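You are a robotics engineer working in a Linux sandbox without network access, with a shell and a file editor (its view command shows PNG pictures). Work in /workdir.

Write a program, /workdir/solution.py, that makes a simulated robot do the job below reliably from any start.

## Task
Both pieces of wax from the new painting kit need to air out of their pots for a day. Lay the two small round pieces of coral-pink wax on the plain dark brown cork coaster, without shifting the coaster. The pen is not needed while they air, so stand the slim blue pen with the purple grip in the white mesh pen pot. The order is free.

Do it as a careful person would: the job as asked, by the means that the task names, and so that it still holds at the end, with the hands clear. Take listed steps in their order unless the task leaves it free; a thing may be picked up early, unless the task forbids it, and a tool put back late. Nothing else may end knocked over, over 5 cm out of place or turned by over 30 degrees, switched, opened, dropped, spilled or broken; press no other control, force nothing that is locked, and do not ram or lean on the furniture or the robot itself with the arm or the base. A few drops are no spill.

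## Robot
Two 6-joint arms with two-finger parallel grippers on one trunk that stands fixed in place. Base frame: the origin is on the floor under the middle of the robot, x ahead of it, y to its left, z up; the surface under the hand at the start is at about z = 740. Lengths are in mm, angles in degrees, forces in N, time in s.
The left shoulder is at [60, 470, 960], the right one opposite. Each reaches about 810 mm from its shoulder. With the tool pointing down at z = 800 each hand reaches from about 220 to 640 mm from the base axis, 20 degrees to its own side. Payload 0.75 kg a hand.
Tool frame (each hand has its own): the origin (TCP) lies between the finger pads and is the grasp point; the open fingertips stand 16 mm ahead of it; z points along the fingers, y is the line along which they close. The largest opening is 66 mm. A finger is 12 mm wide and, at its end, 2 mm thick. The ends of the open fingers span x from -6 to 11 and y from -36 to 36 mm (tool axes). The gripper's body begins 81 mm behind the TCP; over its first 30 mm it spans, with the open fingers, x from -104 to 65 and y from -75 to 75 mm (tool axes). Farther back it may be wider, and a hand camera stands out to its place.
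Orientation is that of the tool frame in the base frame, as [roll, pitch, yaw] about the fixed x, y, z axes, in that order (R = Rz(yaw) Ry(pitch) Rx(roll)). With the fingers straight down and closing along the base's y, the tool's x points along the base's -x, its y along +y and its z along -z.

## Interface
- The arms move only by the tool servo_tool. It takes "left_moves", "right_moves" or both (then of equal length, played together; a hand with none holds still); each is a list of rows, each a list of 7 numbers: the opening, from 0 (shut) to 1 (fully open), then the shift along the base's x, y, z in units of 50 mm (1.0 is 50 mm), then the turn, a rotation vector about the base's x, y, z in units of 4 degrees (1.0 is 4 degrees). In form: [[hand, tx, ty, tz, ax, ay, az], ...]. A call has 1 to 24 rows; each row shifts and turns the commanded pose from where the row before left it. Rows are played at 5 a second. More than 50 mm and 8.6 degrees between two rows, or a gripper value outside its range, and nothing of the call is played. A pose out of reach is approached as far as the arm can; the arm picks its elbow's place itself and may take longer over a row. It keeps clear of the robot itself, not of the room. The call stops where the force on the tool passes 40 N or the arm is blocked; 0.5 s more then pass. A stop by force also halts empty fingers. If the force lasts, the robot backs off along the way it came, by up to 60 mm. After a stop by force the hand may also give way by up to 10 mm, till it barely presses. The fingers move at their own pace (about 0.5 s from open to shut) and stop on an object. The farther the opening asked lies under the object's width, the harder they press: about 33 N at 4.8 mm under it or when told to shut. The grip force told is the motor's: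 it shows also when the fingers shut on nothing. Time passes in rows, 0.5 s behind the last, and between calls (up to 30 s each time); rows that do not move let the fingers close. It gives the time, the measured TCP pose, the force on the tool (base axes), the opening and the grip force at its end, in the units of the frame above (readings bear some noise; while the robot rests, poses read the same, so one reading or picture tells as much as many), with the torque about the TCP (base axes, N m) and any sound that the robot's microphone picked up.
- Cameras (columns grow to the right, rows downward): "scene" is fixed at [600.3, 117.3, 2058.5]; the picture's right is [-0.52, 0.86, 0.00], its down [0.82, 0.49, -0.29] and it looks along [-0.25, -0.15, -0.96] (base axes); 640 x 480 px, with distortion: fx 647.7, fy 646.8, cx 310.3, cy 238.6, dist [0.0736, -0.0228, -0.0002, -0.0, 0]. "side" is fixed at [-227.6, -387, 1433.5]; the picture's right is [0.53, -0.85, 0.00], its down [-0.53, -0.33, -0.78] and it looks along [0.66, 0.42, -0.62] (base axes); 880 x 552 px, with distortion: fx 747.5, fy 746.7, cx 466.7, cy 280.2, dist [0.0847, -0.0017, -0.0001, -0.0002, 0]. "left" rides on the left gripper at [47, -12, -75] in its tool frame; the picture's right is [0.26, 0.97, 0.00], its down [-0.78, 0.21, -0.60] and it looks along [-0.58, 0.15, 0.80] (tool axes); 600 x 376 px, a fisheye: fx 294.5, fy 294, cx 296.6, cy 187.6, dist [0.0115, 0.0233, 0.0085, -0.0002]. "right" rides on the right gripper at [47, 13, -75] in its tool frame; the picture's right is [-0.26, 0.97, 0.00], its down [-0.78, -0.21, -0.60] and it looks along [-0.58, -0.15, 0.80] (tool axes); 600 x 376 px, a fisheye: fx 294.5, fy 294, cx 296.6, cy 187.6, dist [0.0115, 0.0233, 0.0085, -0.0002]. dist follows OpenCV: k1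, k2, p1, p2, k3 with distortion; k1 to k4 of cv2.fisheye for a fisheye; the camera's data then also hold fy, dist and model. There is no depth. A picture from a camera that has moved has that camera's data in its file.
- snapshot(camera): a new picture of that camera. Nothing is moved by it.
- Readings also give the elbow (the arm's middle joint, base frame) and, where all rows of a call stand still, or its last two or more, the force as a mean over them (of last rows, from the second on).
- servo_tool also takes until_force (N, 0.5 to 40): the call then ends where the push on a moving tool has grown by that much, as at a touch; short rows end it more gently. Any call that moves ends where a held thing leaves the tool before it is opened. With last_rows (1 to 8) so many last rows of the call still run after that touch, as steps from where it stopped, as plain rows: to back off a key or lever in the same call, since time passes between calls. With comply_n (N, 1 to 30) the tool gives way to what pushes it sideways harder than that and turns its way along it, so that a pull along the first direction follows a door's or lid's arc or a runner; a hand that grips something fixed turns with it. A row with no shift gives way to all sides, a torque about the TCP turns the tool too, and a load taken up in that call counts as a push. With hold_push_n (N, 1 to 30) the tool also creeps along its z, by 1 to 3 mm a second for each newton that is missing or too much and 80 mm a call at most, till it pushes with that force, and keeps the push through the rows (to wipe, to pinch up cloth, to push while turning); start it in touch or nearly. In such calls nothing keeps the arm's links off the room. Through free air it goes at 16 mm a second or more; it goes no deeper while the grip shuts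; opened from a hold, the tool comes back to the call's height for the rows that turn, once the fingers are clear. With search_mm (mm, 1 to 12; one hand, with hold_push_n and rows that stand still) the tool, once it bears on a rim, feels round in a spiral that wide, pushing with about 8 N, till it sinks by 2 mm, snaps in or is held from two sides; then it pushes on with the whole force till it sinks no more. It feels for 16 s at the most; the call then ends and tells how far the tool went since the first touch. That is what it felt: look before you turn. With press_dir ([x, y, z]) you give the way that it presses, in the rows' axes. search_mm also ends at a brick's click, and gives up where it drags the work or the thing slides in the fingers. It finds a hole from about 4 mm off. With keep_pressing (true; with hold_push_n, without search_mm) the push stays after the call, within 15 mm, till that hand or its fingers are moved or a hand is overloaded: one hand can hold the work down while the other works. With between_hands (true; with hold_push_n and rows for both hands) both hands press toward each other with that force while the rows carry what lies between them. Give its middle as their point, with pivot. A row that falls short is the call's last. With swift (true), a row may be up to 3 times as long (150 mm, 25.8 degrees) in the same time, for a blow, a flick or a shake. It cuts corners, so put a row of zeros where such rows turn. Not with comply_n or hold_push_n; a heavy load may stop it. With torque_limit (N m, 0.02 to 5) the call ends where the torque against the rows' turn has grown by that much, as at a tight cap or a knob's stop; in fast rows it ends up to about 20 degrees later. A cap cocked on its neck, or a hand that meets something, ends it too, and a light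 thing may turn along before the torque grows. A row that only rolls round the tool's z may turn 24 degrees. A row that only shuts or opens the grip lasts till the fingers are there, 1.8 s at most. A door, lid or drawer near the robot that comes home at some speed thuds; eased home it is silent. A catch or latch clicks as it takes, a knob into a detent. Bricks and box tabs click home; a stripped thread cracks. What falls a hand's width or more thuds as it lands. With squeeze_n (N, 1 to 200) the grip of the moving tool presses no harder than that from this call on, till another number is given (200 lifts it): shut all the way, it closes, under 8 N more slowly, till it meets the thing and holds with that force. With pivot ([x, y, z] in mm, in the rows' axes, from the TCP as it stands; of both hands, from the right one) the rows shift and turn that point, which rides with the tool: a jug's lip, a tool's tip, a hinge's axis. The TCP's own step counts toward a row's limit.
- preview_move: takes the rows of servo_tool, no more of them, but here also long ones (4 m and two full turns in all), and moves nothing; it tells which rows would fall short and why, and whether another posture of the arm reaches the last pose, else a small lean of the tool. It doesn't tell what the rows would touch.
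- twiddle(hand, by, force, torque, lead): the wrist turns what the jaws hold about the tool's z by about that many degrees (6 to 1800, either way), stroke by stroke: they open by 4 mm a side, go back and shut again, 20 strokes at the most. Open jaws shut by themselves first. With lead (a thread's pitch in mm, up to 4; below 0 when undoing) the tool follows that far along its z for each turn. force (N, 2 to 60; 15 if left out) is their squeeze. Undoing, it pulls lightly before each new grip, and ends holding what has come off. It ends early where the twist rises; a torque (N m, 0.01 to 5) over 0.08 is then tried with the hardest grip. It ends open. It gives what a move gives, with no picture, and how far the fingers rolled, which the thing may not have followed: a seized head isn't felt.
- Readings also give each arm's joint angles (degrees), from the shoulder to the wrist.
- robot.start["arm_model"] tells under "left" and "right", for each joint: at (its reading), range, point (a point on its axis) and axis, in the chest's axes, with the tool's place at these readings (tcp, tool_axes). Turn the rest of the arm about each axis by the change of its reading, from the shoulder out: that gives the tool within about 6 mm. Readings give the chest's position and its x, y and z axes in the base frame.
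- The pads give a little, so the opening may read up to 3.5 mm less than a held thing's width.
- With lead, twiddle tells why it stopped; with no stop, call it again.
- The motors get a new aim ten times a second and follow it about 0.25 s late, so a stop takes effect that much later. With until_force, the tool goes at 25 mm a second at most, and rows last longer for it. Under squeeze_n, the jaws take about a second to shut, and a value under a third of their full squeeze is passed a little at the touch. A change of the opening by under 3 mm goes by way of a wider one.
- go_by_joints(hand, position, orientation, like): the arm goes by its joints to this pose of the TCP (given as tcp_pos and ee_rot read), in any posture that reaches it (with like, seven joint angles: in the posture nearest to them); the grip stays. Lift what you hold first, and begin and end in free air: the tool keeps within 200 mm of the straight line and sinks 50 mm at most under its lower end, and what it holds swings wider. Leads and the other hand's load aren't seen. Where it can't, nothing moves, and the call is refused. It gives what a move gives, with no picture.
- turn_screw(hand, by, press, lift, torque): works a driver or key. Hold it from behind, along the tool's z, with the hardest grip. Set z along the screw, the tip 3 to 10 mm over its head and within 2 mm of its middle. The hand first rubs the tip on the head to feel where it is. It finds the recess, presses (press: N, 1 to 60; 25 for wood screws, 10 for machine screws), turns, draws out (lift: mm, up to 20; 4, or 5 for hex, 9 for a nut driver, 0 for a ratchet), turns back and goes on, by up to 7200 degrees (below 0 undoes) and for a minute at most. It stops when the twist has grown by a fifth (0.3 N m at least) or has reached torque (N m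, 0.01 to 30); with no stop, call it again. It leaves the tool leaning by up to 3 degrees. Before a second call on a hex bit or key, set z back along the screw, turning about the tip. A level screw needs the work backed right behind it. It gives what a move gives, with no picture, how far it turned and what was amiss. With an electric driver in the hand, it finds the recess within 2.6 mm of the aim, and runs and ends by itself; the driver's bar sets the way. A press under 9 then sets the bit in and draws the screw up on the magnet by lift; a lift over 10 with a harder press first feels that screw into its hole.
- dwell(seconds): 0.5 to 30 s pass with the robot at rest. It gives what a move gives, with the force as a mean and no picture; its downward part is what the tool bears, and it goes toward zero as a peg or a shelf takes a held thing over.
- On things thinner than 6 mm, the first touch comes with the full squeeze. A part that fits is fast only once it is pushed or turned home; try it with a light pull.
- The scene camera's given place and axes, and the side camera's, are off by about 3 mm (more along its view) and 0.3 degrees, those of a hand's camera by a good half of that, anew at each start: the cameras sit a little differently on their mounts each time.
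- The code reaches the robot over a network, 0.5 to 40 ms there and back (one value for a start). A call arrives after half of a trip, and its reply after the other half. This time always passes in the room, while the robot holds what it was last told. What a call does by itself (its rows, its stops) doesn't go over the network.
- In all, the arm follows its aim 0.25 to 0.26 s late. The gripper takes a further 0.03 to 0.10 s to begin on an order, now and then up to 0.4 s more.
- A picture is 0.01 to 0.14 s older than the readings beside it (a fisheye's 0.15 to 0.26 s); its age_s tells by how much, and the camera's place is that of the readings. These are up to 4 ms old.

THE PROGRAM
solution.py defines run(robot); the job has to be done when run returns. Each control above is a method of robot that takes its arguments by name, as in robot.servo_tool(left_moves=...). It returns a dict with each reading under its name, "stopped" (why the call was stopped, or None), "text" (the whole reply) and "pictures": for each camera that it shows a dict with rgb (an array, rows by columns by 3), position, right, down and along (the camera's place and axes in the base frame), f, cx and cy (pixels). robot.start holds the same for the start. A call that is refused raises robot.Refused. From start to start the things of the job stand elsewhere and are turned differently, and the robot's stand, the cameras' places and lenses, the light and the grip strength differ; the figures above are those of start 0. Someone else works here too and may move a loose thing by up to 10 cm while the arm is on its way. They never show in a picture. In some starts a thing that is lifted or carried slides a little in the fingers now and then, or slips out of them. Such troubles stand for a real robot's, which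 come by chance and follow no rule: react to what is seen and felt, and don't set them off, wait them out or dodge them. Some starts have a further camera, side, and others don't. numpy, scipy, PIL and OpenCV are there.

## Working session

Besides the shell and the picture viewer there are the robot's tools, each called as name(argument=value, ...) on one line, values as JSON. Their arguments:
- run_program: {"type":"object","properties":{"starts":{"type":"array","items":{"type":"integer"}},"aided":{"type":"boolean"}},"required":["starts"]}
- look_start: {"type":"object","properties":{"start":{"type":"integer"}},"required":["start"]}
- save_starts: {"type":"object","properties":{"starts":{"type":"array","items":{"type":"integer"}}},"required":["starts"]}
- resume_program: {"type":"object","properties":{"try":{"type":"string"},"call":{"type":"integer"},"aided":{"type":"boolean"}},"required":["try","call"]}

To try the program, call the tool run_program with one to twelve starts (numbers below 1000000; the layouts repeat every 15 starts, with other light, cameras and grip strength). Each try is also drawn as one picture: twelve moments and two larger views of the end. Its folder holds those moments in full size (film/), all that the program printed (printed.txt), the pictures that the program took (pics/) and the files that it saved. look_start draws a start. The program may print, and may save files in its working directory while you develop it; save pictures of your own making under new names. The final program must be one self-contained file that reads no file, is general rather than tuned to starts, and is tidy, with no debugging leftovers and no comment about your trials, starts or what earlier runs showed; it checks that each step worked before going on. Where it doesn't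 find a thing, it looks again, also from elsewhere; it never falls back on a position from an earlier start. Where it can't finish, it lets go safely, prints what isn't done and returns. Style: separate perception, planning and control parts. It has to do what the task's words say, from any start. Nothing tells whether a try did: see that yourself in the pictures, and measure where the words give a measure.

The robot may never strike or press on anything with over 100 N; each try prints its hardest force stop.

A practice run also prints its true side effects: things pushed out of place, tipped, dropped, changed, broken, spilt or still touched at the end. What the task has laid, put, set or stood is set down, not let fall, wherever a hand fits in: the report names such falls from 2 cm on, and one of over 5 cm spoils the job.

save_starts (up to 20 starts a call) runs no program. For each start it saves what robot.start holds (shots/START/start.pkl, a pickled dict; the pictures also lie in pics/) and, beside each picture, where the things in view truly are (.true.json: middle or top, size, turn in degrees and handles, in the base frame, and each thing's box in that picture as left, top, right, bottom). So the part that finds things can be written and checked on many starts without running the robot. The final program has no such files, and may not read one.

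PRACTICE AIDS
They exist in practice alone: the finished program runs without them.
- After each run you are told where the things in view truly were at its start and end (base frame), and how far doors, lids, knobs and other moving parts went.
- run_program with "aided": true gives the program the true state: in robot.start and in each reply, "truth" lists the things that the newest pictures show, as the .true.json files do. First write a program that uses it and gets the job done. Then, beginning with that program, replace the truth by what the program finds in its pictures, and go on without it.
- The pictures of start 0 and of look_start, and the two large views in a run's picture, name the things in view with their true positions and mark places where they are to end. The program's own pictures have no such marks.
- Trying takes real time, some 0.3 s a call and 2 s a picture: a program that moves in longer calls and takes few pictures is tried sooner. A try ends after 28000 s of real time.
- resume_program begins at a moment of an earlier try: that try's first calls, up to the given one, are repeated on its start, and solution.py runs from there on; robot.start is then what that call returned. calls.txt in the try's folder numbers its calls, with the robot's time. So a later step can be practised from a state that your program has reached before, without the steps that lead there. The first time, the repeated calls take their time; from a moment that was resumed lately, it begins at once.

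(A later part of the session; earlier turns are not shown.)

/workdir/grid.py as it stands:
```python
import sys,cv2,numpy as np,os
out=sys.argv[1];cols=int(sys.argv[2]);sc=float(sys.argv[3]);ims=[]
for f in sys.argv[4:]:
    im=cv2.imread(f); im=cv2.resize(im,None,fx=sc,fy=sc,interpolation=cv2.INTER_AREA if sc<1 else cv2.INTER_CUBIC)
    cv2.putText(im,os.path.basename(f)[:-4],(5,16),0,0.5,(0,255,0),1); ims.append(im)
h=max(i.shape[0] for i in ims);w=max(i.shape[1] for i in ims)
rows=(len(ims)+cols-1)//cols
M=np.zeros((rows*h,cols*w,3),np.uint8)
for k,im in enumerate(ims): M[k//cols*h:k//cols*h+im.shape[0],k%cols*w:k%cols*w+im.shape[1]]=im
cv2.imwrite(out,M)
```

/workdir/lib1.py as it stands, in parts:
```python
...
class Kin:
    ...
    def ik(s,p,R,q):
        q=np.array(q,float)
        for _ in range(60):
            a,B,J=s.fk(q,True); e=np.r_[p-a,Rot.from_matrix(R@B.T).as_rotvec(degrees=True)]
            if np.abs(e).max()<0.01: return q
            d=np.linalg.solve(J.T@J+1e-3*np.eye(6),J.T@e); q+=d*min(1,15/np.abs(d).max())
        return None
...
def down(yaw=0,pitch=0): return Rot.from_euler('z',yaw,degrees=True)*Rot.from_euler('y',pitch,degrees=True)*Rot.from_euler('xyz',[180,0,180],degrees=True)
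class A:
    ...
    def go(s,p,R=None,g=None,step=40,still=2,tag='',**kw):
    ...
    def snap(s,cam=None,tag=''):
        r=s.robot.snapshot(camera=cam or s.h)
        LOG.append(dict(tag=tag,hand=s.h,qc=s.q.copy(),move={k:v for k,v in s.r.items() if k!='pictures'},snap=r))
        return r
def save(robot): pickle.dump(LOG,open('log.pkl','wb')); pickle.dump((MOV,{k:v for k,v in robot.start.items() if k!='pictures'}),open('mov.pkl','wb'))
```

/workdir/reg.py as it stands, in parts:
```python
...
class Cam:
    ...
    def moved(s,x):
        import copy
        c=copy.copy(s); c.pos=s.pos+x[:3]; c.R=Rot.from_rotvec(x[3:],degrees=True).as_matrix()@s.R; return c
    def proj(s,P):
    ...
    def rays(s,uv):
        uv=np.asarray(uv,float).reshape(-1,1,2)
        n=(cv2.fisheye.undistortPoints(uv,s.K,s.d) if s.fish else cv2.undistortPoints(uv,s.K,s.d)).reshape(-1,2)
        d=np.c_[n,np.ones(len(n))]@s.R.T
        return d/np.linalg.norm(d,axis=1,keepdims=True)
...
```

```bash
cd /workdir; cut -c1-170 runs/003_start9/printed.txt | sed -n '3,62p' | sed 's/  */ /g'
```

```text
big r 7.9 cmd [ 332. -214. 912.] err [-2.3 -2.9 0.2] q [ 43. 10. 107. 0. 65. -19.] qe [ 0.53 0.24 -0.31 -0.91 -0.58 0.72] F [-10.3, -9.2, 0.5] 
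big r 9.7 cmd [ 319. -195. 933.] err [ 0. 0.2 -5.7] q [ 46. 7. 108. 0. 62. 9.] qe [ 0.5 -1.29 0.59 -1.1 -0.71 0.92] F [11.6, 11.0, 0.5] 
big r 11.0 cmd [ 365. -152. 926.] err [-1.9 -2.1 0.5] q [46. 20. 89. 1. 73. -2.] qe [ 0.28 0.51 -0.7 -0.62 0.13 0.4 ] F [-13.4, -12.1, -3.1] 
big r 13.2 cmd [323. -91. 932.] err [ 0.6 -2.4 1.5] q [55. 23. 83. 0. 74. 54.] qe [ 0.2 0.59 -0.65 0.08 0.37 0.2 ] F [-10.2, -16.1, -4.2] 
big r 15.5 cmd [ 365. -113. 939.] err [-1.8 0.8 -0.8] q [49. 35. 62. 1. 97. 1.] qe [ 0.14 -0.01 -0.16 -0.86 0.03 -0.29] F [-16.1, -17.9, -5.1] 
big r 17.5 cmd [ 361. -152. 922.] err [ 0.3 0.4 -11.1] q [43. 30. 77. 7. 88. 27.] qe [ 0.01 -1.92 0.76 -0.04 -0.51 0.2 ] F [16.0, 15.0, -0.1] 
big r 19.2 cmd [332. -88. 950.] err [ 1.7 -1.7 -10.3] q [53. 30. 71. 4. 88. 23.] qe [ 0.62 -1.29 0.01 -0.79 -0.07 0.14] F [-5.2, -7.2, -6.9] 
big r 20.7 cmd [388. -77. 942.] err [-2.3 -2.9 -1.6] q [51. 30. 69. -2. 78. 35.] qe [ 0.26 0.49 -1.12 -0.66 0.29 0.7 ] F [-13.4, -14.9, -2.9] 
big r 22.5 cmd [ 350. -199. 947.] err [ 0.7 3.2 -10.6] q [42. 20. 88. 3. 85. 14.] qe [-0.07 -1.71 0.35 -0.42 0.43 -0.24] F [13.0, 12.5, -2.2] 
big r 24.1 cmd [ 331. -148. 960.] err [-0.1 -1.5 1.1] q [47. 20. 83. 7. 87. 35.] qe [ 0.13 0.44 -0.45 -0.01 0.25 0.28] F [-12.1, -13.0, -5.5] 
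big r 26.2 cmd [ 356. -189. 915.] err [-0.3 0.7 -8. ] q [ 43. 16. 99. 1. 66. -11.] qe [ 0.36 -1.66 0.78 -1.01 -0.8 0.7 ] F [11.9, 11.2, -1.0] 
big r 27.8 cmd [ 271. -199. 969.] err [ 3.2 4.6 -3.3] q [ 52. 4. 104. 1. 78. 2.] qe [ 0.28 -1.53 1.24 -0.6 -0.26 0.48] F [9.4, 11.0, -0.1] 
big r 29.5 cmd [298. -72. 952.] err [ 0.5 -0.4 -1.9] q [56. 30. 69. 6. 91. 34.] qe [ 0.01 0.15 -0.57 0.17 0.67 0.04] F [-11.7, -18.7, -5.3] 
big r 30.9 cmd [ 299. -103. 951.] err [ -1.5 4.4 -12.4] q [55. 29. 74. 6. 92. 22.] qe [-0.22 -1.82 0.39 -0.59 0.45 -0.57] F [11.9, 18.5, -0.6] 
j0 r 31.9 cmd [280. -91. 951.] err [ 1.4 1.8 -12.7] q [57. 29. 74. 6. 92. 22.] qe [ 0.26 -1.8 0.31 -0.53 0.38 -0.19] F [9.9, 15.3, -0.6] 
j0 r 33.0 cmd [ 318. -116. 951.] err [ -1. 0.9 -11.3] q [51. 28. 74. 6. 92. 22.] qe [ 0.02 -1.57 0.13 -0.44 -0.04 -0.14] F [-4.8, -4.1, -8.2] 
j0 r 34.1 cmd [280. -91. 951.] err [ 1.2 0.2 -11.1] q [57. 28. 74. 6. 93. 22.] qe [ 0.29 -1.63 0.3 -0.39 -0.05 -0.08] F [7.4, 11.1, -0.9] 
j0 r 35.1 cmd [ 299. -103. 951.] err [ -0.7 1.4 -11.2] q [54. 28. 74. 6. 92. 22.] qe [-0.04 -1.58 0.21 -0.3 0.06 0.1 ] F [9.1, 13.0, 0.2] 
j1 r 36.0 cmd [ 299. -104. 928.] err [0.9 1.1 1.9] q [54. 30. 74. 6. 92. 22.] qe [ 0.19 0.14 0.2 -0.39 0.09 0.16] F [-6.4, -8.8, -0.2] 
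j1 r 37.2 cmd [ 299. -103. 974.] err [ 0.5 0.9 -13.4] q [54. 26. 74. 6. 93. 22.] qe [ 0.18 -1.93 0.26 -0.42 -0.12 0.14] F [-0.3, 0.5, -6.8] 
j1 r 38.3 cmd [ 299. -104. 928.] err [0.6 0.8 5.1] q [54. 29. 74. 6. 93. 22.] qe [ 0.19 0.55 0.19 -0.41 -0.08 0.11] F [-0.6, -0.8, 4.3] 
j1 r 39.2 cmd [ 299. -103. 951.] err [ 0.2 0.3 -14. ] q [54. 29. 74. 6. 93. 22.] qe [ 0.18 -1.99 0.25 -0.39 -0.07 0.15] F [6.6, 8.2, -4.9] 
j2 r 40.2 cmd [ 292. -114. 938.] err [ 0. 0.7 -9.3] q [54. 28. 77. 6. 93. 22.] qe [ 0.16 -1.42 0.26 -0.44 -0.02 0.11] F [12.5, 17.4, 0.7] 
j2 r 41.1 cmd [307. -93. 965.] err [ -0.1 -0.5 -10.7] q [54. 28. 71. 6. 93. 22.] qe [ 0.18 -1.44 0.08 -0.35 -0.23 0.12] F [-4.9, -5.5, -7.3] 
j2 r 42.0 cmd [ 292. -114. 938.] err [ 0.2 0.6 -9.3] q [54. 28. 77. 6. 92. 22.] qe [ 0.18 -1.42 0.27 -0.44 -0.03 0.13] F [11.7, 16.5, 2.1] 
j2 r 43.0 cmd [ 299. -103. 951.] err [ -2.5 -3.6 -15.1] q [54. 28. 75. 6. 92. 22.] qe [ 0.17 -1.32 -1.14 -0.34 0.3 0.12] F [-0.2, -0.5, -6.9] 
j3 r 44.0 cmd [291. -97. 952.] err [ -1. -2.1 -13.4] q [54. 28. 75. 8. 92. 22.] qe [ 0.11 -1.25 -0.82 -0.1 0.46 0.09] F [-0.3, -2.0, -7.2] 
j3 r 44.9 cmd [ 308. -109. 950.] err [ -2.2 -0.7 -11.8] q [54. 28. 74. 3. 92. 22.] qe [ 0.1 -1.23 -0.54 -0.6 0.24 0.16] F [-0.8, -1.0, -7.3] 
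j3 r 45.8 cmd [291. -97. 952.] err [ -0.6 -1.1 -11.7] q [54. 28. 74. 8. 92. 22.] qe [ 0.13 -1.28 -0.43 -0.22 0.25 0.15] F [3.5, 4.6, -5.8] 
j3 r 46.7 cmd [ 299. -103. 951.] err [ -1.9 -0.8 -11.1] q [54. 28. 74. 6. 92. 22.] qe [ 0.1 -1.23 -0.41 -0.52 0.1 0.06] F [-1.2, -1.9, -6.7] 
j4 r 47.7 cmd [ 294. -112. 954.] err [ -0.9 -0.5 -10.4] q [54. 28. 74. 6. 95. 22.] qe [ 0.21 -1.2 -0.35 -0.58 0.23 -0.02] F [-3.8, -3.9, -7.6] 
j4 r 48.6 cmd [305. -95. 949.] err [-1.2 -2.3 -9.1] q [54. 28. 74. 6. 90. 22.] qe [ 0.19 -1.18 -0.09 -0.33 -0.55 -0.07] F [-1.7, -2.8, -4.7] 
j4 r 49.6 cmd [ 294. -112. 954.] err [ 0.1 0.2 -9. ] q [54. 28. 74. 6. 95. 22.] qe [ 0.21 -1.17 -0.06 -0.47 0.19 -0.05] F [-3.3, -4.2, -6.6] 
j4 r 50.5 cmd [ 299. -103. 951.] err [-1.1 -1.8 -7.7] q [54. 28. 74. 6. 93. 22.] qe [ 0.2 -1.12 0.05 -0.38 -0.64 -0. ] F [-4.1, -6.3, -5.1] 
j5 r 51.5 cmd [ 299. -103. 951.] err [-0.4 -0.5 -8. ] q [54. 28. 74. 6. 93. 24.] qe [ 0.16 -1.07 0. -0.35 -0.14 0.26] F [4.6, 5.0, -1.5] 
j5 r 52.4 cmd [ 299. -103. 951.] err [-0.4 -0.1 -7.9] q [54. 28. 74. 6. 93. 19.] qe [ 0.15 -1.12 0.1 -0.39 -0.16 -0.16] F [5.5, 7.6, 0.0] 
j5 r 53.3 cmd [ 299. -103. 951.] err [-0.1 -0.2 -7.8] q [54. 28. 74. 6. 93. 24.] qe [ 0.16 -1.08 0.06 -0.33 -0.1 0.16] F [2.5, 3.2, -0.8] 
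j5 r 54.3 cmd [ 299. -103. 951.] err [ 0.2 0.7 -7.9] q [54. 28. 74. 6. 92. 22.] qe [ 0.17 -1.14 0.17 -0.43 0.03 -0.13] F [-0.7, 1.9, -4.7] 
park r 56.8 cmd [ 300. -400. 1000.] err [2.2 2.4 1.9] q [ 16. -19. 120. 0. 79. 16.] qe [-0.04 -0.73 1. -0.44 -0.66 -0.06] F [11.4, 5.1, 3.9] 
 r 59.5 cmd [260. -90. 900.] err [ 0.2 -2. 1.7] q [62. 19. 95. 0. 66. 22.] qe [ 0.34 0.45 -0.36 -0.45 -0.04 0.32] F [-6.0, -10.8, -0.5] 
dn r 61.9 cmd [260. -90. 775.] err [1.9 0.9 6.2] q [ 62. 32. 101. 1. 47. 22.] qe [ 0.4 0.86 -0.07 -0.68 -0.16 0.67] F [3.7, 4.1, 5.7] 
dn r 62.6 cmd [260. -90. 772.] err [1.9 0.6 5.4] q [ 62. 32. 101. 1. 46. 21.] qe [ 0.39 0.74 -0.04 -0.61 -0.2 0.72] F [1.7, 3.7, 4.9] 
dn r 63.4 cmd [260. -90. 769.] err [ 1.5 -0.3 5.7] q [ 62. 32. 101. 1. 46. 21.] qe [ 0.43 0.98 -0.43 -0.7 0.09 0.82] F [2.2, 4.2, 4.4] 
dn r 64.1 cmd [260. -90. 766.] err [ 1.1 -0.9 4.7] q [ 62. 33. 101. 1. 45. 21.] qe [ 0.39 0.89 -0.52 -0.63 0.13 0.73] F [1.4, 1.0, 5.7] 
dn r 64.8 cmd [260. -90. 763.] err [ 1.2 -0.6 4.2] q [ 62. 33. 101. 1. 45. 21.] qe [ 0.39 0.78 -0.45 -0.63 0.17 0.73] F [1.7, 2.2, 5.4] 
dn r 65.5 cmd [260. -90. 760.] err [ 1. -0.6 5.2] q [ 62. 34. 101. 1. 45. 21.] qe [ 0.38 0.89 -0.39 -0.68 -0.09 0.77] F [1.3, 1.0, 5.8] 
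dn r 66.3 cmd [260. -90. 757.] err [ 1. -1. 4.7] q [ 62. 34. 101. 1. 44. 21.] qe [ 0.39 0.91 -0.58 -0.64 0.17 0.65] F [0.7, 1.7, 5.9] 
dn r 67.0 cmd [260. -90. 754.] err [ 1.1 -0.9 4.3] q [ 62. 34. 102. 1. 44. 21.] qe [ 0.39 0.84 -0.55 -0.64 0.21 0.66] F [1.1, 1.4, 5.2] 
dn r 67.7 cmd [260. -90. 751.] err [ 0.7 -1.6 4.2] q [ 62. 35. 102. 1. 43. 21.] qe [ 0.38 0.84 -0.57 -0.62 0.01 0.63] F [-1.3, -3.4, 9.6] 
dn r 68.5 cmd [260. -90. 748.] err [ 0.7 -1.5 7.2] q [ 62. 35. 102. 1. 43. 21.] qe [ 0.42 1.25 -0.6 -0.76 -0.33 0.77] F [-3.1, -5.4, 12.2] 
dn r 69.2 cmd [260. -90. 745.] err [ 0.7 -1.3 10.1] q [ 62. 35. 102. 1. 43. 22.] qe [ 0.4 1.63 -0.58 -0.75 -0.73 0.55] F [-1.6, -3.2, 17.7] 
dn r 69.9 cmd [260. -90. 742.] err [ 0.8 -1.1 13.1] q [ 62. 35. 102. 1. 43. 22.] qe [ 0.39 2.06 -0.64 -0.7 -1. 0.29] F [-4.0, -6.7, 26.3] 
dn r 70.7 cmd [260. -90. 739.] err [ 0.7 -1. 16. ] q [ 62. 35. 102. 1. 43. 22.] qe [ 0.37 2.45 -0.67 -0.7 -1.37 0.17] F [-5.4, -9.8, 29.5] 
dn r 71.4 cmd [260. -90. 736.] err [ 0.8 -0.9 19. ] q [ 62. 35. 102. 1. 43. 22.] qe [ 0.4 2.92 -0.8 -0.77 -1.57 0.06] F [-8.0, -13.2, 34.9] 
dn r 72.3 cmd [260. -90. 733.] err [ 0.3 -0.4 22.4] q [ 62. 35. 102. 1. 43. 23.] qe [ 0.24 3.39 -0.85 -0.58 -1.94 -0.43] F [-1.4, -4.2, -1.1] stopped in row 1 (righ
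dn r 73.5 cmd [260. -90. 730.] err [ 0.5 -0.4 25.5] q [ 62. 35. 102. 1. 43. 22.] qe [ 0.27 3.82 -0.87 -0.58 -2.34 -0.21] F [-2.7, -4.9, 3.3] 
up r 74.3 cmd [260. -90. 733.] err [ 0.6 -0.3 22.4] q [ 62. 35. 101. 1. 43. 22.] qe [ 0.27 3.36 -0.78 -0.58 -1.98 -0.2 ] F [-0.9, -3.2, 0.3] 
up r 75.0 cmd [260. -90. 736.] err [ 0.2 -0.9 19.4] q [ 62. 35. 101. 1. 43. 22.] qe [ 0.28 2.89 -0.63 -0.61 -1.97 -0.18] F [-1.1, -1.6, -3.4] 
up r 75.8 cmd [260. -90. 739.] err [-0.5 -2.2 16.6] q [ 62. 35. 101. 1. 44. 22.] qe [ 0.24 2.53 -0.65 -0.51 -1.94 -0.29] F [0.6, -0.3, -5.5] 
up r 76.5 cmd [260. -90. 742.] err [-1.1 -3.5 13.4] q [ 62. 35. 101. 1. 44. 22.] qe [ 0.3 2.04 -0.53 -0.65 -2.08 -0.13] F [-0.1, -0.1, -6.6] 
```

```bash
cd /workdir; cat > col.py <<'E'
from reg import *
import json,glob
def norm(rgb,s=0.8):
    f=np.log(cv2.GaussianBlur(rgb.astype(np.float32),(0,0),s)+4)
    r=f[...,0]-f[...,1]; b=f[...,2]-f[...,1]; L=f.mean(2)
    m=(L>np.percentile(L,70))&(np.abs(r)<0.3)
    return r-np.median(r[m]),b-np.median(b[m]),L-np.median(L[m])
if __name__=='__main__':
  D={}
  for i in range(20):
    s=pickle.load(open(f'shots/{i}/start.pkl','rb'))
    for cam in ('scene','side'):
        c=Cam(s['pictures'][cam]); r,b,L=norm(c.rgb)
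        for t in json.load(open(f'shots/{i}/pics/000_{cam}.true.json'))['things']:
            if 'centre' not in t: continue
            p=np.array(t['centre'],float); pts={}
            if 'drill pen' in t['name'] and 'multi' not in t['name']:
                u=np.array([np.cos(np.radians(t['yaw'])),np.sin(np.radians(t['yaw'])),0]); pts={t['name']+' grip':p-20*u,t['name']+' barrel':p+25*u}
            elif any(k in t['name'] for k in('pink wax','coaster','dish')): pts={t['name']:p}
            for k,p in pts.items():
                u,v=c.proj(p)
                if not(8<u<r.shape[1]-8 and 8<v<r.shape[0]-8): continue
                u,v=int(round(u)),int(round(v)); W=np.s_[v-3:v+4,u-3:u+4]
                k2=np.argmax(np.hypot(r[W],b[W])); D.setdefault((k,cam),[]).append([a[W].ravel()[k2] for a in(r,b,L)])
  np.set_printoptions(precision=2)
  for k,v in sorted(D.items()): print(k,len(v),*np.percentile(v,[10,50,90],axis=0).T)
E
python3 col.py
```

```text
('blue drill pen barrel', 'scene') 20 [-0.51 -0.47 -0.39] [0.18 0.22 0.24] [-0.92 -0.75 -0.66]
('blue drill pen barrel', 'side') 20 [-0.63 -0.6  -0.48] [0.2  0.25 0.28] [-0.93 -0.75 -0.64]
('blue drill pen grip', 'scene') 20 [0.21 0.26 0.29] [0.46 0.51 0.54] [-0.97 -0.84 -0.7 ]
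('blue drill pen grip', 'side') 20 [0.25 0.26 0.31] [0.5  0.53 0.55] [-0.99 -0.81 -0.66]
('piece of pink wax', 'scene') 40 [0.75 0.77 0.79] [-0.18 -0.16 -0.14] [-0.72 -0.6  -0.51]
('piece of pink wax', 'side') 40 [0.72 0.77 0.8 ] [-0.19 -0.16 -0.13] [-0.73 -0.57 -0.48]
('pink drill pen barrel', 'scene') 18 [0.08 0.37 0.42] [0.09 0.22 0.26] [-1.69 -0.53 -0.37]
('pink drill pen barrel', 'side') 18 [0.39 0.43 0.45] [0.22 0.26 0.29] [-0.57 -0.41 -0.33]
('pink drill pen grip', 'scene') 18 [0.24 0.26 0.29] [0.46 0.51 0.54] [-0.94 -0.82 -0.61]
('pink drill pen grip', 'side') 18 [0.24 0.26 0.31] [0.48 0.54 0.56] [-0.94 -0.69 -0.62]
('round cork coaster', 'scene') 20 [0.14 0.16 0.17] [-0.42 -0.4  -0.38] [-1.32 -1.23 -1.14]
('round cork coaster', 'side') 20 [0.15 0.16 0.18] [-0.43 -0.41 -0.38] [-1.26 -1.2  -1.14]
('small glazed dish', 'scene') 20 [-0.1  -0.09 -0.07] [0.05 0.07 0.08] [-0.37 -0.07 -0.03]
('small glazed dish', 'side') 20 [-0.09 -0.08 -0.07] [0.05 0.06 0.07] [-0.09 -0.04  0.  ]
```

```bash
cd /workdir; cat > gt.py <<'E'
from col import *
import sys
def contour(ch,thr,seed,bad):
    m=(ch>thr).astype(np.uint8); n,l,st,ce=cv2.connectedComponentsWithStats(m)
    c=[k for k in range(1,n) if st[k,4]>40 and np.linalg.norm(ce[k]-seed)<45]
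    if not c: return None
    k=max(c,key=lambda k:st[k,4]); m=(l==k).astype(np.uint8)
    cs=max(cv2.findContours(m,cv2.RETR_EXTERNAL,cv2.CHAIN_APPROX_NONE)[0],key=len)[:,0]
    if bad[cs[:,1],cs[:,0]].mean()>0.3: return None
    cs=cs[~bad[cs[:,1],cs[:,0]]]
    gy,gx=np.gradient(ch); g=np.c_[gx[cs[:,1],cs[:,0]],gy[cs[:,1],cs[:,0]]]; n=np.linalg.norm(g,axis=1)+1e-6
    st=np.clip((thr-ch[cs[:,1],cs[:,0]])/n,-1,1)
    return cs+g/n[:,None]*st[:,None]
def cyl(pos,d,c,r,z0,z1):
    a=pos[:2]+d[:,:2]*((z0-pos[2])/d[:,2:])-c; b=pos[:2]+d[:,:2]*((z1-pos[2])/d[:,2:])-c
    e=b-a; t=np.clip(-(a*e).sum(1)/((e*e).sum(1)+1e-9),0,1)
    return np.linalg.norm(a+e*t[:,None],axis=1)-r
def truepose(c,truth,x0):
    r,b,L=norm(c.rgb); bad=cv2.dilate(((L<-1.3)&(b>-0.2)&(r<0.3)).astype(np.uint8),np.ones((7,7)))>0; bad[:3]=1;bad[-3:]=1;bad[:,:3]=1;bad[:,-3:]=1
    obs=[]; c0=c.moved(x0)
    for t in truth:
        if 'centre' not in t: continue
        p=np.array(t['centre'],float); seed=c0.proj(p)
        if 'pink wax' in t['name']: cs=contour(r,0.36,seed,bad); g=(13,740.5,746.5)
        elif 'coaster' in t['name']: cs=contour(np.where(b<0.0,-L,0)*(b<-0.08),0.55,seed,bad); g=(41,740,745)
        elif 'dish' in t['name']: cs=contour(cv2.GaussianBlur(b-r,(0,0),0.8),0.085,seed,bad); g=(40.5,755,756)
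        else: continue
        if cs is None or len(cs)<20: continue
        d=c.rays(cs[::max(1,len(cs)//40)])
        f=least_squares(lambda v:cyl(c0.pos+[0,0,v[2]],Rot.from_rotvec(x0[3:],degrees=True).apply(d),v[:2],*g),[p[0],p[1],0],loss='soft_l1',f_scale=0.5)
        if np.median(np.abs(f.fun))<0.025*g[0]+0.25 and abs(f.x[2])<45: obs.append((d,p[:2],g))
    def res(x):
        R=Rot.from_rotvec(x[3:6],degrees=True)
        return np.concatenate([cyl(c.pos+x[:3],R.apply(d),p,g[0]+x[6+k],*g[1:])*200/np.linalg.norm(c.pos-[*p,740]) for k,(d,p,g) in enumerate(obs)]+[x[6:]/0.15,(x[:3]-x0[:3])/25,(x[3:6]-x0[3:])/8])
    if len(obs)<3: return None,len(obs),0
    x=least_squares(res,np.r_[x0,np.zeros(len(obs))]).x
    f=least_squares(res,x,loss='soft_l1',f_scale=0.5)
    return f.x[:6],len(obs),np.median(np.abs(f.fun))
if __name__=='__main__':
  out=[]
  for run in sys.argv[1:]:
    L=pickle.load(open(run+'/log.pkl','rb')); truth=L[0]['snap']['truth']; x0={'left':np.zeros(6),'right':np.zeros(6)}
    for k,e in enumerate(L):
        h=e['hand']
        if h not in e['snap']['pictures'] or e['tag']=='touch': continue
        c=Cam(e['snap']['pictures'][h]); x,n,err=truepose(c,truth,x0[h]*0.7)
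        if x is None or err>0.4: continue
        x0[h]=x
        m=e['move']; tcp=np.array(m[h+'_tcp_pos']); Rt=Rot.from_euler('xyz',m[h+'_ee_rot'],degrees=True)
        dR=Rot.from_rotvec(x[3:],degrees=True); dt=c.pos+x[:3]+dR.apply(tcp-c.pos)-tcp
        q=np.array(m[h+'_joint angles'])[[0,1,3,4,5,6]]
        W=Rot.from_euler('z',q[0]*(1 if h=='right' else -1),degrees=True).inv()
        out.append((run,h,q,x[3:],dt,k))
        print(run[-2:],k,h[0],q.round().astype(int),'rot(rad,tan,z)',W.apply(x[3:]),'tool',Rt.inv().apply(x[3:]),'tcp',W.apply(dt),n,round(err,2))
  pickle.dump(out,open('gt.pkl','wb'))
E
python3 gt.py runs/003_start0 runs/003_start9 runs/003_start10 | sed 's/  */ /g; s/rot(rad,tan,z)/R/'
```

```text
(no output)
```

```bash
cd /workdir; python3 - <<'E'
from gt import *
L=pickle.load(open('runs/003_start9/log.pkl','rb')); truth=L[0]['snap']['truth']
print([t['name'] for t in truth])
for e in L[1:8]:
    c=Cam(e['snap']['pictures'][e['hand']]); print(truepose(c,truth,np.zeros(6)))
E
cd runs/003_start9/pics; python3 ../../../grid.py ../../../v/a.png 3 0.7 $(ls *_right.png | sed -n '2,7p')
```

```text
['piece of pink wax', 'round cork coaster', 'piece of pink wax', 'blue drill pen', 'pen pot', 'multi-placer of the pink drill pen', 'pink drill pen', 'lid of the clear wax pot', 'lid of the clear wax pot', 'red flat-backed gem', 'blue flat-backed gem', 'yellow flat-backed gem', 'green drill tray', 'green flat-backed gem', 'purple flat-backed gem', 'orange flat-backed gem']
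(None, 1, 0)
(None, 0, 0)
(None, 1, 0)
(None, 2, 0)
(None, 0, 0)
(None, 0, 0)
(None, 0, 0)
```

View /workdir/v/a.png

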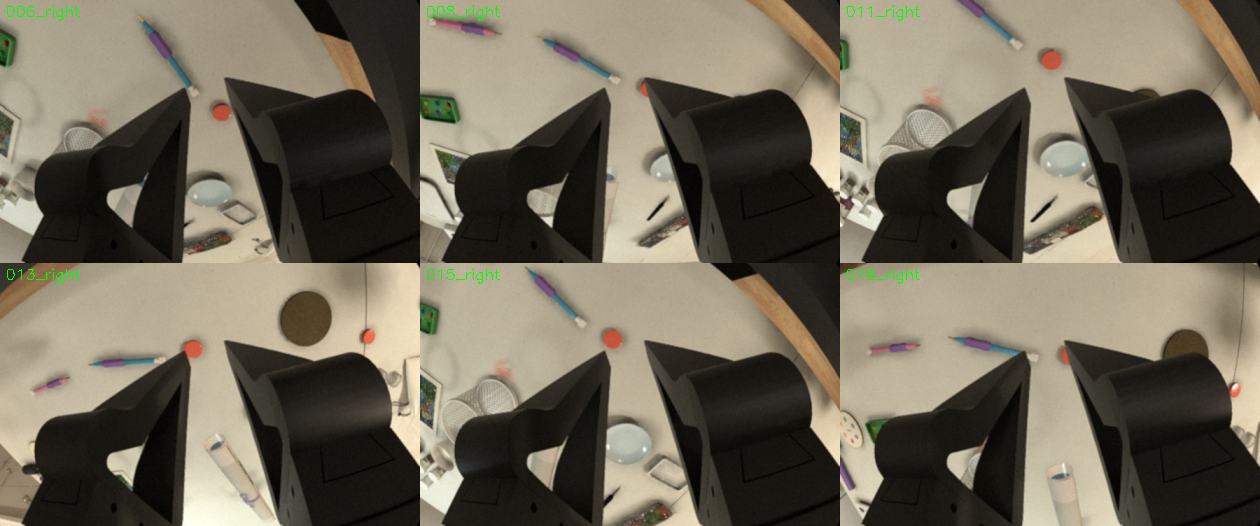

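```bash
cd /workdir; python3 - <<'E'
from col import *
rows=[]
for i,cam in [(0,'side'),(8,'scene'),(3,'side'),(8,'side'),(16,'scene'),(7,'side')]:
    s=pickle.load(open(f'shots/{i}/start.pkl','rb')); c=Cam(s['pictures'][cam])
    t=[t for t in json.load(open(f'shots/{i}/pics/000_{cam}.true.json'))['things'] if t['name']=='blue drill pen'][0]
    u=np.array([np.cos(np.radians(t['yaw'])),np.sin(np.radians(t['yaw'])),0]); v=np.array([-u[1],u[0],0])
    S,T=np.meshgrid(np.arange(-80,80,1/6),np.arange(-14,14,1/6))
    P=np.array(t['centre'])+S[...,None]*u+T[...,None]*v; uv=c.proj(P).astype(np.float32)
    im=cv2.remap(c.rgb,uv[...,0],uv[...,1],cv2.INTER_CUBIC)
    for k in range(-80,80,10): cv2.line(im,((k+80)*6,0),((k+80)*6,12),(0,0,0)); cv2.putText(im,str(k),((k+80)*6+2,14),0,0.4,(0,0,0))
    rows.append(im)
cv2.imwrite('v/a.png',np.vstack(rows[:4])[:,:,::-1])
im=cv2.imread('runs/002_start0/pics/048_right.png')[120:230,0:140]; im2=cv2.imread('runs/003_start9/pics/008_right.png')[30:140,160:300]
a=cv2.imread('v/a.png'); b=cv2.resize(np.hstack([im,im2]),(960,377),interpolation=cv2.INTER_CUBIC); cv2.imwrite('v/a.png',np.vstack([a,b]))
E
```

```text
(no output)
```

View /workdir/v/a.png

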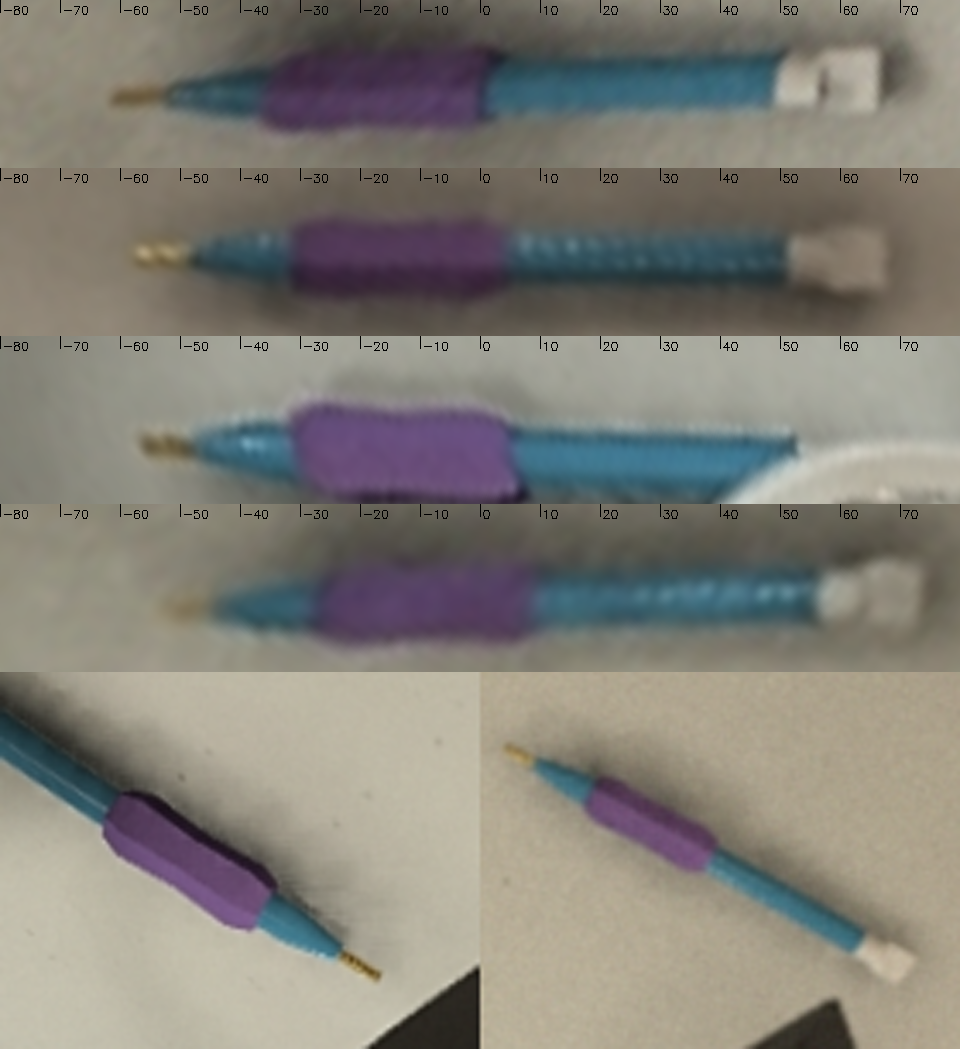

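```bash
cd /workdir; cat lib1.py > solution.py; cat >> solution.py <<'E'
def run(robot):
    L=A(robot,'left');R=A(robot,'right')
    L.go([300,470,1000],down(0),tag='park')
    R.go([300,-470,1000],down(0),tag='park')
    R.snap('scene')
    rng=np.random.default_rng(2)
    for a,sg,n in ((R,-1,30),(L,1,12)):
        k=0
        while k<n:
            look=np.array([rng.uniform(360,430),rng.uniform(-190,-40) if sg<0 else rng.uniform(20,110),740.])
            yaw=rng.uniform(-70,130)*(-sg); M=down(yaw,rng.uniform(-40,30))
            d=M.apply([-0.3,0,0.95]); z=rng.uniform(910,1000)
            p=look-d*(z-740)/(-d[2])
            q=a.k.ik(p,M.as_matrix(),a.q)
            if q is None or q[2]<20 or q[4]<20 or abs(q[5])>160 or p[0]<240 or q[4]>120 or (np.hypot(p[0]-550,p[1]+260)<200 and z<960): continue
            a.go(p+[0,0,30],M,g=1.0,tag='big',still=0); a.go(p,M,tag='dn'); a.snap(); k+=1
        a.go([300,sg*470,1000],down(0),tag='park')
    save(robot)
    print('\n'*1500)
E
```

```text
(no output)
```

run_program(starts=[0,9,15])

```text
start 0: the program ran to its end; ended at 164 s after 127 calls; force stops 0; side effects: none; picture: runs/004_start0/film.png
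truly, at the start (base frame, mm): piece of pink wax middle [420.0, 184.0, 743.0], turned 92.0 degrees; round cork coaster middle [435.0, 30.0, 742.0], turned 42.0 degrees; piece of pink wax middle [373.0, -118.0, 743.0], turned 35.0 degrees; blue drill pen middle [345.0, -235.0, 746.0], turned -121.0 degrees; pen pot top [521.0, -271.0, 744.0], turned -126.0 degrees; pen pot middle [521.0, -271.0, 789.0], turned -126.0 degrees; clear wax pot middle [548.0, 140.0, 747.0], turned -90.0 degrees; white drill tray middle [570.0, 35.0, 745.0], turned -96.0 degrees; lid of the clear wax pot middle [420.0, 250.0, 744.0], turned -90.0 degrees; multi-placer of the blue drill pen middle [314.0, -286.0, 744.0], turned -121.0 degrees; clear wax pot middle [565.0, 185.0, 747.0], turned -90.0 degrees; small glazed dish middle [552.0, -78.0, 748.0], turned -90.0 degrees; lid of the clear wax pot middle [450.0, 300.0, 744.0], turned -90.0 degrees; pink drill pen middle [400.0, -450.0, 746.0], turned -90.0 degrees; long drawstring middle [638.0, 209.0, 747.0]; cream drawstring pouch middle [598.0, 278.0, 753.0]
truly, at the end (base frame, mm): piece of pink wax middle [420.0, 184.0, 743.0], turned 92.0 degrees; round cork coaster middle [435.0, 30.0, 742.0], turned 42.0 degrees; piece of pink wax middle [373.0, -118.0, 743.0], turned 35.0 degrees; blue drill pen middle [345.0, -235.0, 746.0], turned -121.0 degrees; pen pot top [521.0, -271.0, 744.0], turned -126.0 degrees; pink drill pen middle [400.0, -450.0, 746.0], turned -90.0 degrees; multi-placer of the pink drill pen middle [400.0, -510.0, 744.0], turned -90.0 degrees; multi-placer of the blue drill pen middle [314.0, -286.0, 744.0], turned -121.0 degrees; lid of the clear wax pot middle [450.0, 300.0, 744.0], turned -90.0 degrees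; lid of the clear wax pot middle [420.0, 250.0, 744.0], turned -90.0 degrees; green drill tray middle [550.0, -520.0, 745.0], turned -82.0 degrees; pen pot middle [521.0, -271.0, 789.0], turned -126.0 degrees; sponge middle [575.0, 600.0, 756.0]; gummed plywood gem blank middle [560.0, -645.0, 742.0], turned -90.0 degrees; cream drawstring pouch middle [598.0, 278.0, 753.0]
truly, parts that move: upper arm of the tweezers turns from 0 (shut) to 3 (open) degrees: -0 at the start, -0 to -0 on the way, -0 at the end
  30.  48. -67.] qe [ 1.53  1.08  1.04 -1.5  -3.45  1.8 ] F [1.6, -0.9, 7.1] 
big l 152.9 cmd [325.  90. 960.] err [-2.1  7.2  5.5] q [53. 23. 77.  4. 84. 49.] qe [ 0.23  2.22 -2.42  0.24  1.02  0.35] F [-11.7, 16.1, -5.8] 
dn l 154.0 cmd [325.  90. 930.] err [ 0.   3.7 10.4] q [53. 24. 80.  4. 79. 50.] qe [ 0.16  2.08 -1.24  0.28  0.58 -0.12] F [3.0, -3.5, 7.8] 
unreach [361.8  45.2 971.4]
dn l 157.2 cmd [362.  45. 941.] err [-2.4  4.   4.2] q [ 57.  54.  27.  -8. 116. -31.] qe [ 0.64  1.57 -2.17 -1.84  0.11 -0.37] F [-18.7, 28.4, -7.5] 
big l 159.6 cmd [277. 122. 980.] err [ 1.4  2.4 -1.9] q [ 62.  -0. 109. -12.  53.  33.] qe [ 0.94  0.01 -0.2  -1.59  0.1   2.25] F [8.1, -13.7, 2.5] 
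dn l 160.7 cmd [277. 122. 950.] err [-0.1  3.3 10.4] q [ 62.  -0. 113. -13.  47.  35.] qe [ 0.75  2.08 -0.67 -1.49  0.36  2.03] F [2.4, -2.3, 6.9] 
park l 163.5 cmd [ 300.  470. 1000.] err [-5.2  0.7  7.6] q [ -1. -23. 123.   1.  80.  -2.] qe [ 1.37  1.58  0.2  -1.43 -1.42  1.83] F [-10.5, -1.8, -7.7]

start 9: the program crashed; ended at 14 s after 7 calls; force stops 0; side effects: none; picture: runs/004_start9/film.png
truly, at the start (base frame, mm): piece of pink wax middle [414.0, 154.0, 743.0], turned 128.0 degrees; round cork coaster middle [368.0, 39.0, 742.0], turned -150.0 degrees; piece of pink wax middle [372.0, -130.0, 743.0], turned 70.0 degrees; blue drill pen middle [358.0, -239.0, 746.0], turned 74.0 degrees; pen pot top [558.0, -252.0, 744.0], turned 151.0 degrees; multi-placer of the blue drill pen middle [374.0, -181.0, 744.0], turned 74.0 degrees; pink drill pen middle [350.0, -400.0, 746.0], turned -90.0 degrees; pen pot middle [558.0, -252.0, 789.0], turned 151.0 degrees; multi-placer of the pink drill pen middle [350.0, -460.0, 744.0], turned -90.0 degrees; small glazed dish middle [502.0, -28.0, 748.0], turned -90.0 degrees; red flat-backed gem middle [487.0, -443.0, 744.0], turned -90.0 degrees; green flat-backed gem middle [506.0, -446.0, 744.0], turned -90.0 degrees; white drill tray middle [520.0, 85.0, 745.0], turned -96.0 degrees; clear wax pot middle [498.0, 190.0, 747.0], turned -90.0 degrees; blue flat-backed gem middle [491.0, -470.0, 744.0], turned -90.0 degrees; green drill tray middle [500.0, -470.0, 745.0], turned -82.0 degrees
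truly, at the end (base frame, mm): piece of pink wax middle [414.0, 154.0, 743.0], turned 128.0 degrees; round cork coaster middle [368.0, 39.0, 742.0], turned -150.0 degrees; piece of pink wax middle [372.0, -130.0, 743.0], turned 70.0 degrees; blue drill pen middle [358.0, -239.0, 746.0], turned 74.0 degrees; pen pot top [558.0, -252.0, 744.0], turned 151.0 degrees; multi-placer of the blue drill pen middle [374.0, -181.0, 744.0], turned 74.0 degrees; small glazed dish middle [502.0, -28.0, 748.0], turned -90.0 degrees; lid of the clear wax pot middle [400.0, 350.0, 744.0], turned -90.0 degrees; lid of the clear wax pot middle [370.0, 300.0, 744.0], turned -90.0 degrees; white drill tray middle [520.0, 85.0, 745.0], turned -96.0 degrees; clear wax pot middle [498.0, 190.0, 747.0], turned -90.0 degrees; cream drawstring pouch middle [548.0, 328.0, 753.0]; sponge middle [525.0, 650.0, 756.0]; clear wax pot middle [515.0, 235.0, 747.0], turned -90.0 degrees; pen pot middle [558.0, -252.0, 789.0], turned 151.0 degrees; black pointed tweezers middle [657.0, 20.0, 740.0], turned -90.0 degrees
park l 3.0 cmd [ 300.  470. 1000.] err [-0.6  0.4  3.9] q [ -1. -21. 122.   1.  80.  -1.] qe [ 0.92 -0.08  0.81 -1.01 -1.25  1.01] F [12.9, -1.2, 5.2] 
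park r 5.3 cmd [ 300. -470. 1000.] err [3.5 1.5 1.4] q [  0. -20. 122.   0.  79.   0.] qe [-0.02 -0.84  0.96 -0.41 -0.42 -0.24] F [11.9, 1.2, 1.8] 
big r 8.5 cmd [ 392. -422.  994.] err [-1.6  1.2  1.1] q [ -10.    1.  109.   33.   82. -111.] qe [-0.   -0.48  0.54 -0.17 -1.38 -0.79] F [-13.4, 3.3, -4.2] 
dn r 9.6 cmd [ 392. -422.  964.] err [0.2 0.8 5.2] q [ -11.    3.  112.   34.   78. -114.] qe [ 0.06 -0.43  1.33 -0.1  -2.06 -0.45] F [3.1, -0.2, 7.4] 
unreach [317.8  -6.9 999.2]
Traceback (most recent call last):
  File "solution.py", line 72, in run
    a.go(p+[0,0,30],M,g=1.0,tag='big',still=0); a.go(p,M,tag='dn'); a.snap(); k+=1
                                                ~~~~^^^^^^^^^^^^^^
  File "solution.py", line 45, in go
    s.show(tag)
    ~~~~~~^^^^^
  File "solution.py", line 51, in show
    print(tag,s.h[0],s.r['clock'],'cmd',s.p.round(),'err',(p-s.p).round(1),'q',qr.round(),'qe',s.q-qi,'F',s.r[s.h+'_force'],s.r['stopped'] or '')
                                                                                               ~~~^~~
TypeError: unsupported operand type(s) for -: 'float' and 'NoneType'

start 15: the program ran to its end; ended at 160 s after 127 calls; force stops 0; side effects: none; picture: runs/004_start15/film.png
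truly, at the start (base frame, mm): piece of pink wax middle [420.0, 184.0, 743.0], turned 92.0 degrees; round cork coaster middle [435.0, 30.0, 742.0], turned 42.0 degrees; piece of pink wax middle [373.0, -118.0, 743.0], turned 35.0 degrees; blue drill pen middle [345.0, -235.0, 746.0], turned -121.0 degrees; pen pot middle [521.0, -271.0, 789.0], turned -126.0 degrees; multi-placer of the blue drill pen middle [314.0, -286.0, 744.0], turned -121.0 degrees; small glazed dish middle [552.0, -78.0, 748.0], turned -90.0 degrees; pink drill pen middle [400.0, -450.0, 746.0], turned -90.0 degrees; multi-placer of the pink drill pen middle [400.0, -510.0, 744.0], turned -90.0 degrees; lid of the clear wax pot middle [420.0, 250.0, 744.0], turned -90.0 degrees; white drill tray middle [570.0, 35.0, 745.0], turned -96.0 degrees; red flat-backed gem middle [537.0, -493.0, 744.0], turned -90.0 degrees; green flat-backed gem middle [556.0, -496.0, 744.0], turned -90.0 degrees; clear wax pot middle [548.0, 140.0, 747.0], turned -90.0 degrees; blue flat-backed gem middle [541.0, -520.0, 744.0], turned -90.0 degrees; lid of the clear wax pot middle [450.0, 300.0, 744.0], turned -90.0 degrees
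truly, at the end (base frame, mm): piece of pink wax middle [420.0, 184.0, 743.0], turned 92.0 degrees; round cork coaster middle [435.0, 30.0, 742.0], turned 42.0 degrees; piece of pink wax middle [373.0, -118.0, 743.0], turned 35.0 degrees; blue drill pen middle [345.0, -235.0, 746.0], turned -121.0 degrees; pink drill pen middle [400.0, -450.0, 746.0], turned -90.0 degrees; multi-placer of the pink drill pen middle [400.0, -510.0, 744.0], turned -90.0 degrees; multi-placer of the blue drill pen middle [314.0, -286.0, 744.0], turned -121.0 degrees; lid of the clear wax pot middle [450.0, 300.0, 744.0], turned -90.0 degrees; red flat-backed gem middle [537.0, -493.0, 744.0], turned -90.0 degrees; lid of the clear wax pot middle [420.0, 250.0, 744.0], turned -90.0 degrees; blue flat-backed gem middle [541.0, -520.0, 744.0], turned -90.0 degrees; green drill tray middle [550.0, -520.0, 745.0], turned -82.0 degrees; yellow flat-backed gem middle [544.0, -547.0, 744.0], turned -90.0 degrees; green flat-backed gem middle [556.0, -496.0, 744.0], turned -90.0 degrees; pen pot middle [521.0, -271.0, 789.0], turned -126.0 degrees; purple flat-backed gem middle [560.0, -523.0, 744.0], turned -90.0 degrees
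truly, parts that move: upper arm of the tweezers turns from 0 (shut) to 3 (open) degrees: -0 at the start, -0 to -0 on the way, -0 at the end
  30.  48. -66.] qe [ 1.18  0.54  1.01 -0.79 -3.04  1.12] F [1.8, -2.1, 7.0] 
big l 149.5 cmd [325.  90. 960.] err [-1.9  5.5  1.4] q [53. 23. 77.  4. 83. 49.] qe [ 0.19  1.59 -2.23  0.07  1.19  0.36] F [-11.2, 16.1, -5.4] 
dn l 150.6 cmd [325.  90. 930.] err [-2.1  1.7  6.4] q [53. 24. 80.  5. 79. 49.] qe [ 0.03  1.59 -1.29 -0.26  0.8  -0.01] F [2.8, -3.4, 6.8] 
unreach [361.8  45.2 971.4]
dn l 153.8 cmd [362.  45. 941.] err [-2.9  3.8  2.3] q [ 57.  55.  26.  -8. 116. -30.] qe [ 0.47  0.77 -1.1  -1.47 -0.65 -0.44] F [-17.6, 28.7, -6.7] 
big l 156.1 cmd [277. 122. 980.] err [-0.5  1.3 -3.4] q [ 62.   0. 109. -11.  53.  33.] qe [ 0.61 -0.43  0.18 -1.62 -0.54  2.13] F [7.7, -13.8, 2.8] 
dn l 157.2 cmd [277. 122. 950.] err [-1.6  3.   9.3] q [ 62.   0. 113. -12.  48.  34.] qe [ 0.58  1.79 -0.37 -1.71 -0.26  2.38] F [1.8, -2.0, 8.6] 
park l 159.9 cmd [ 300.  470. 1000.] err [-4.   1.9  4.1] q [ -2. -22. 123.   1.  79.  -2.] qe [ 1.56  1.   -0.02 -1.32 -0.92  1.81] F [-11.8, -1.5, -7.4]
```

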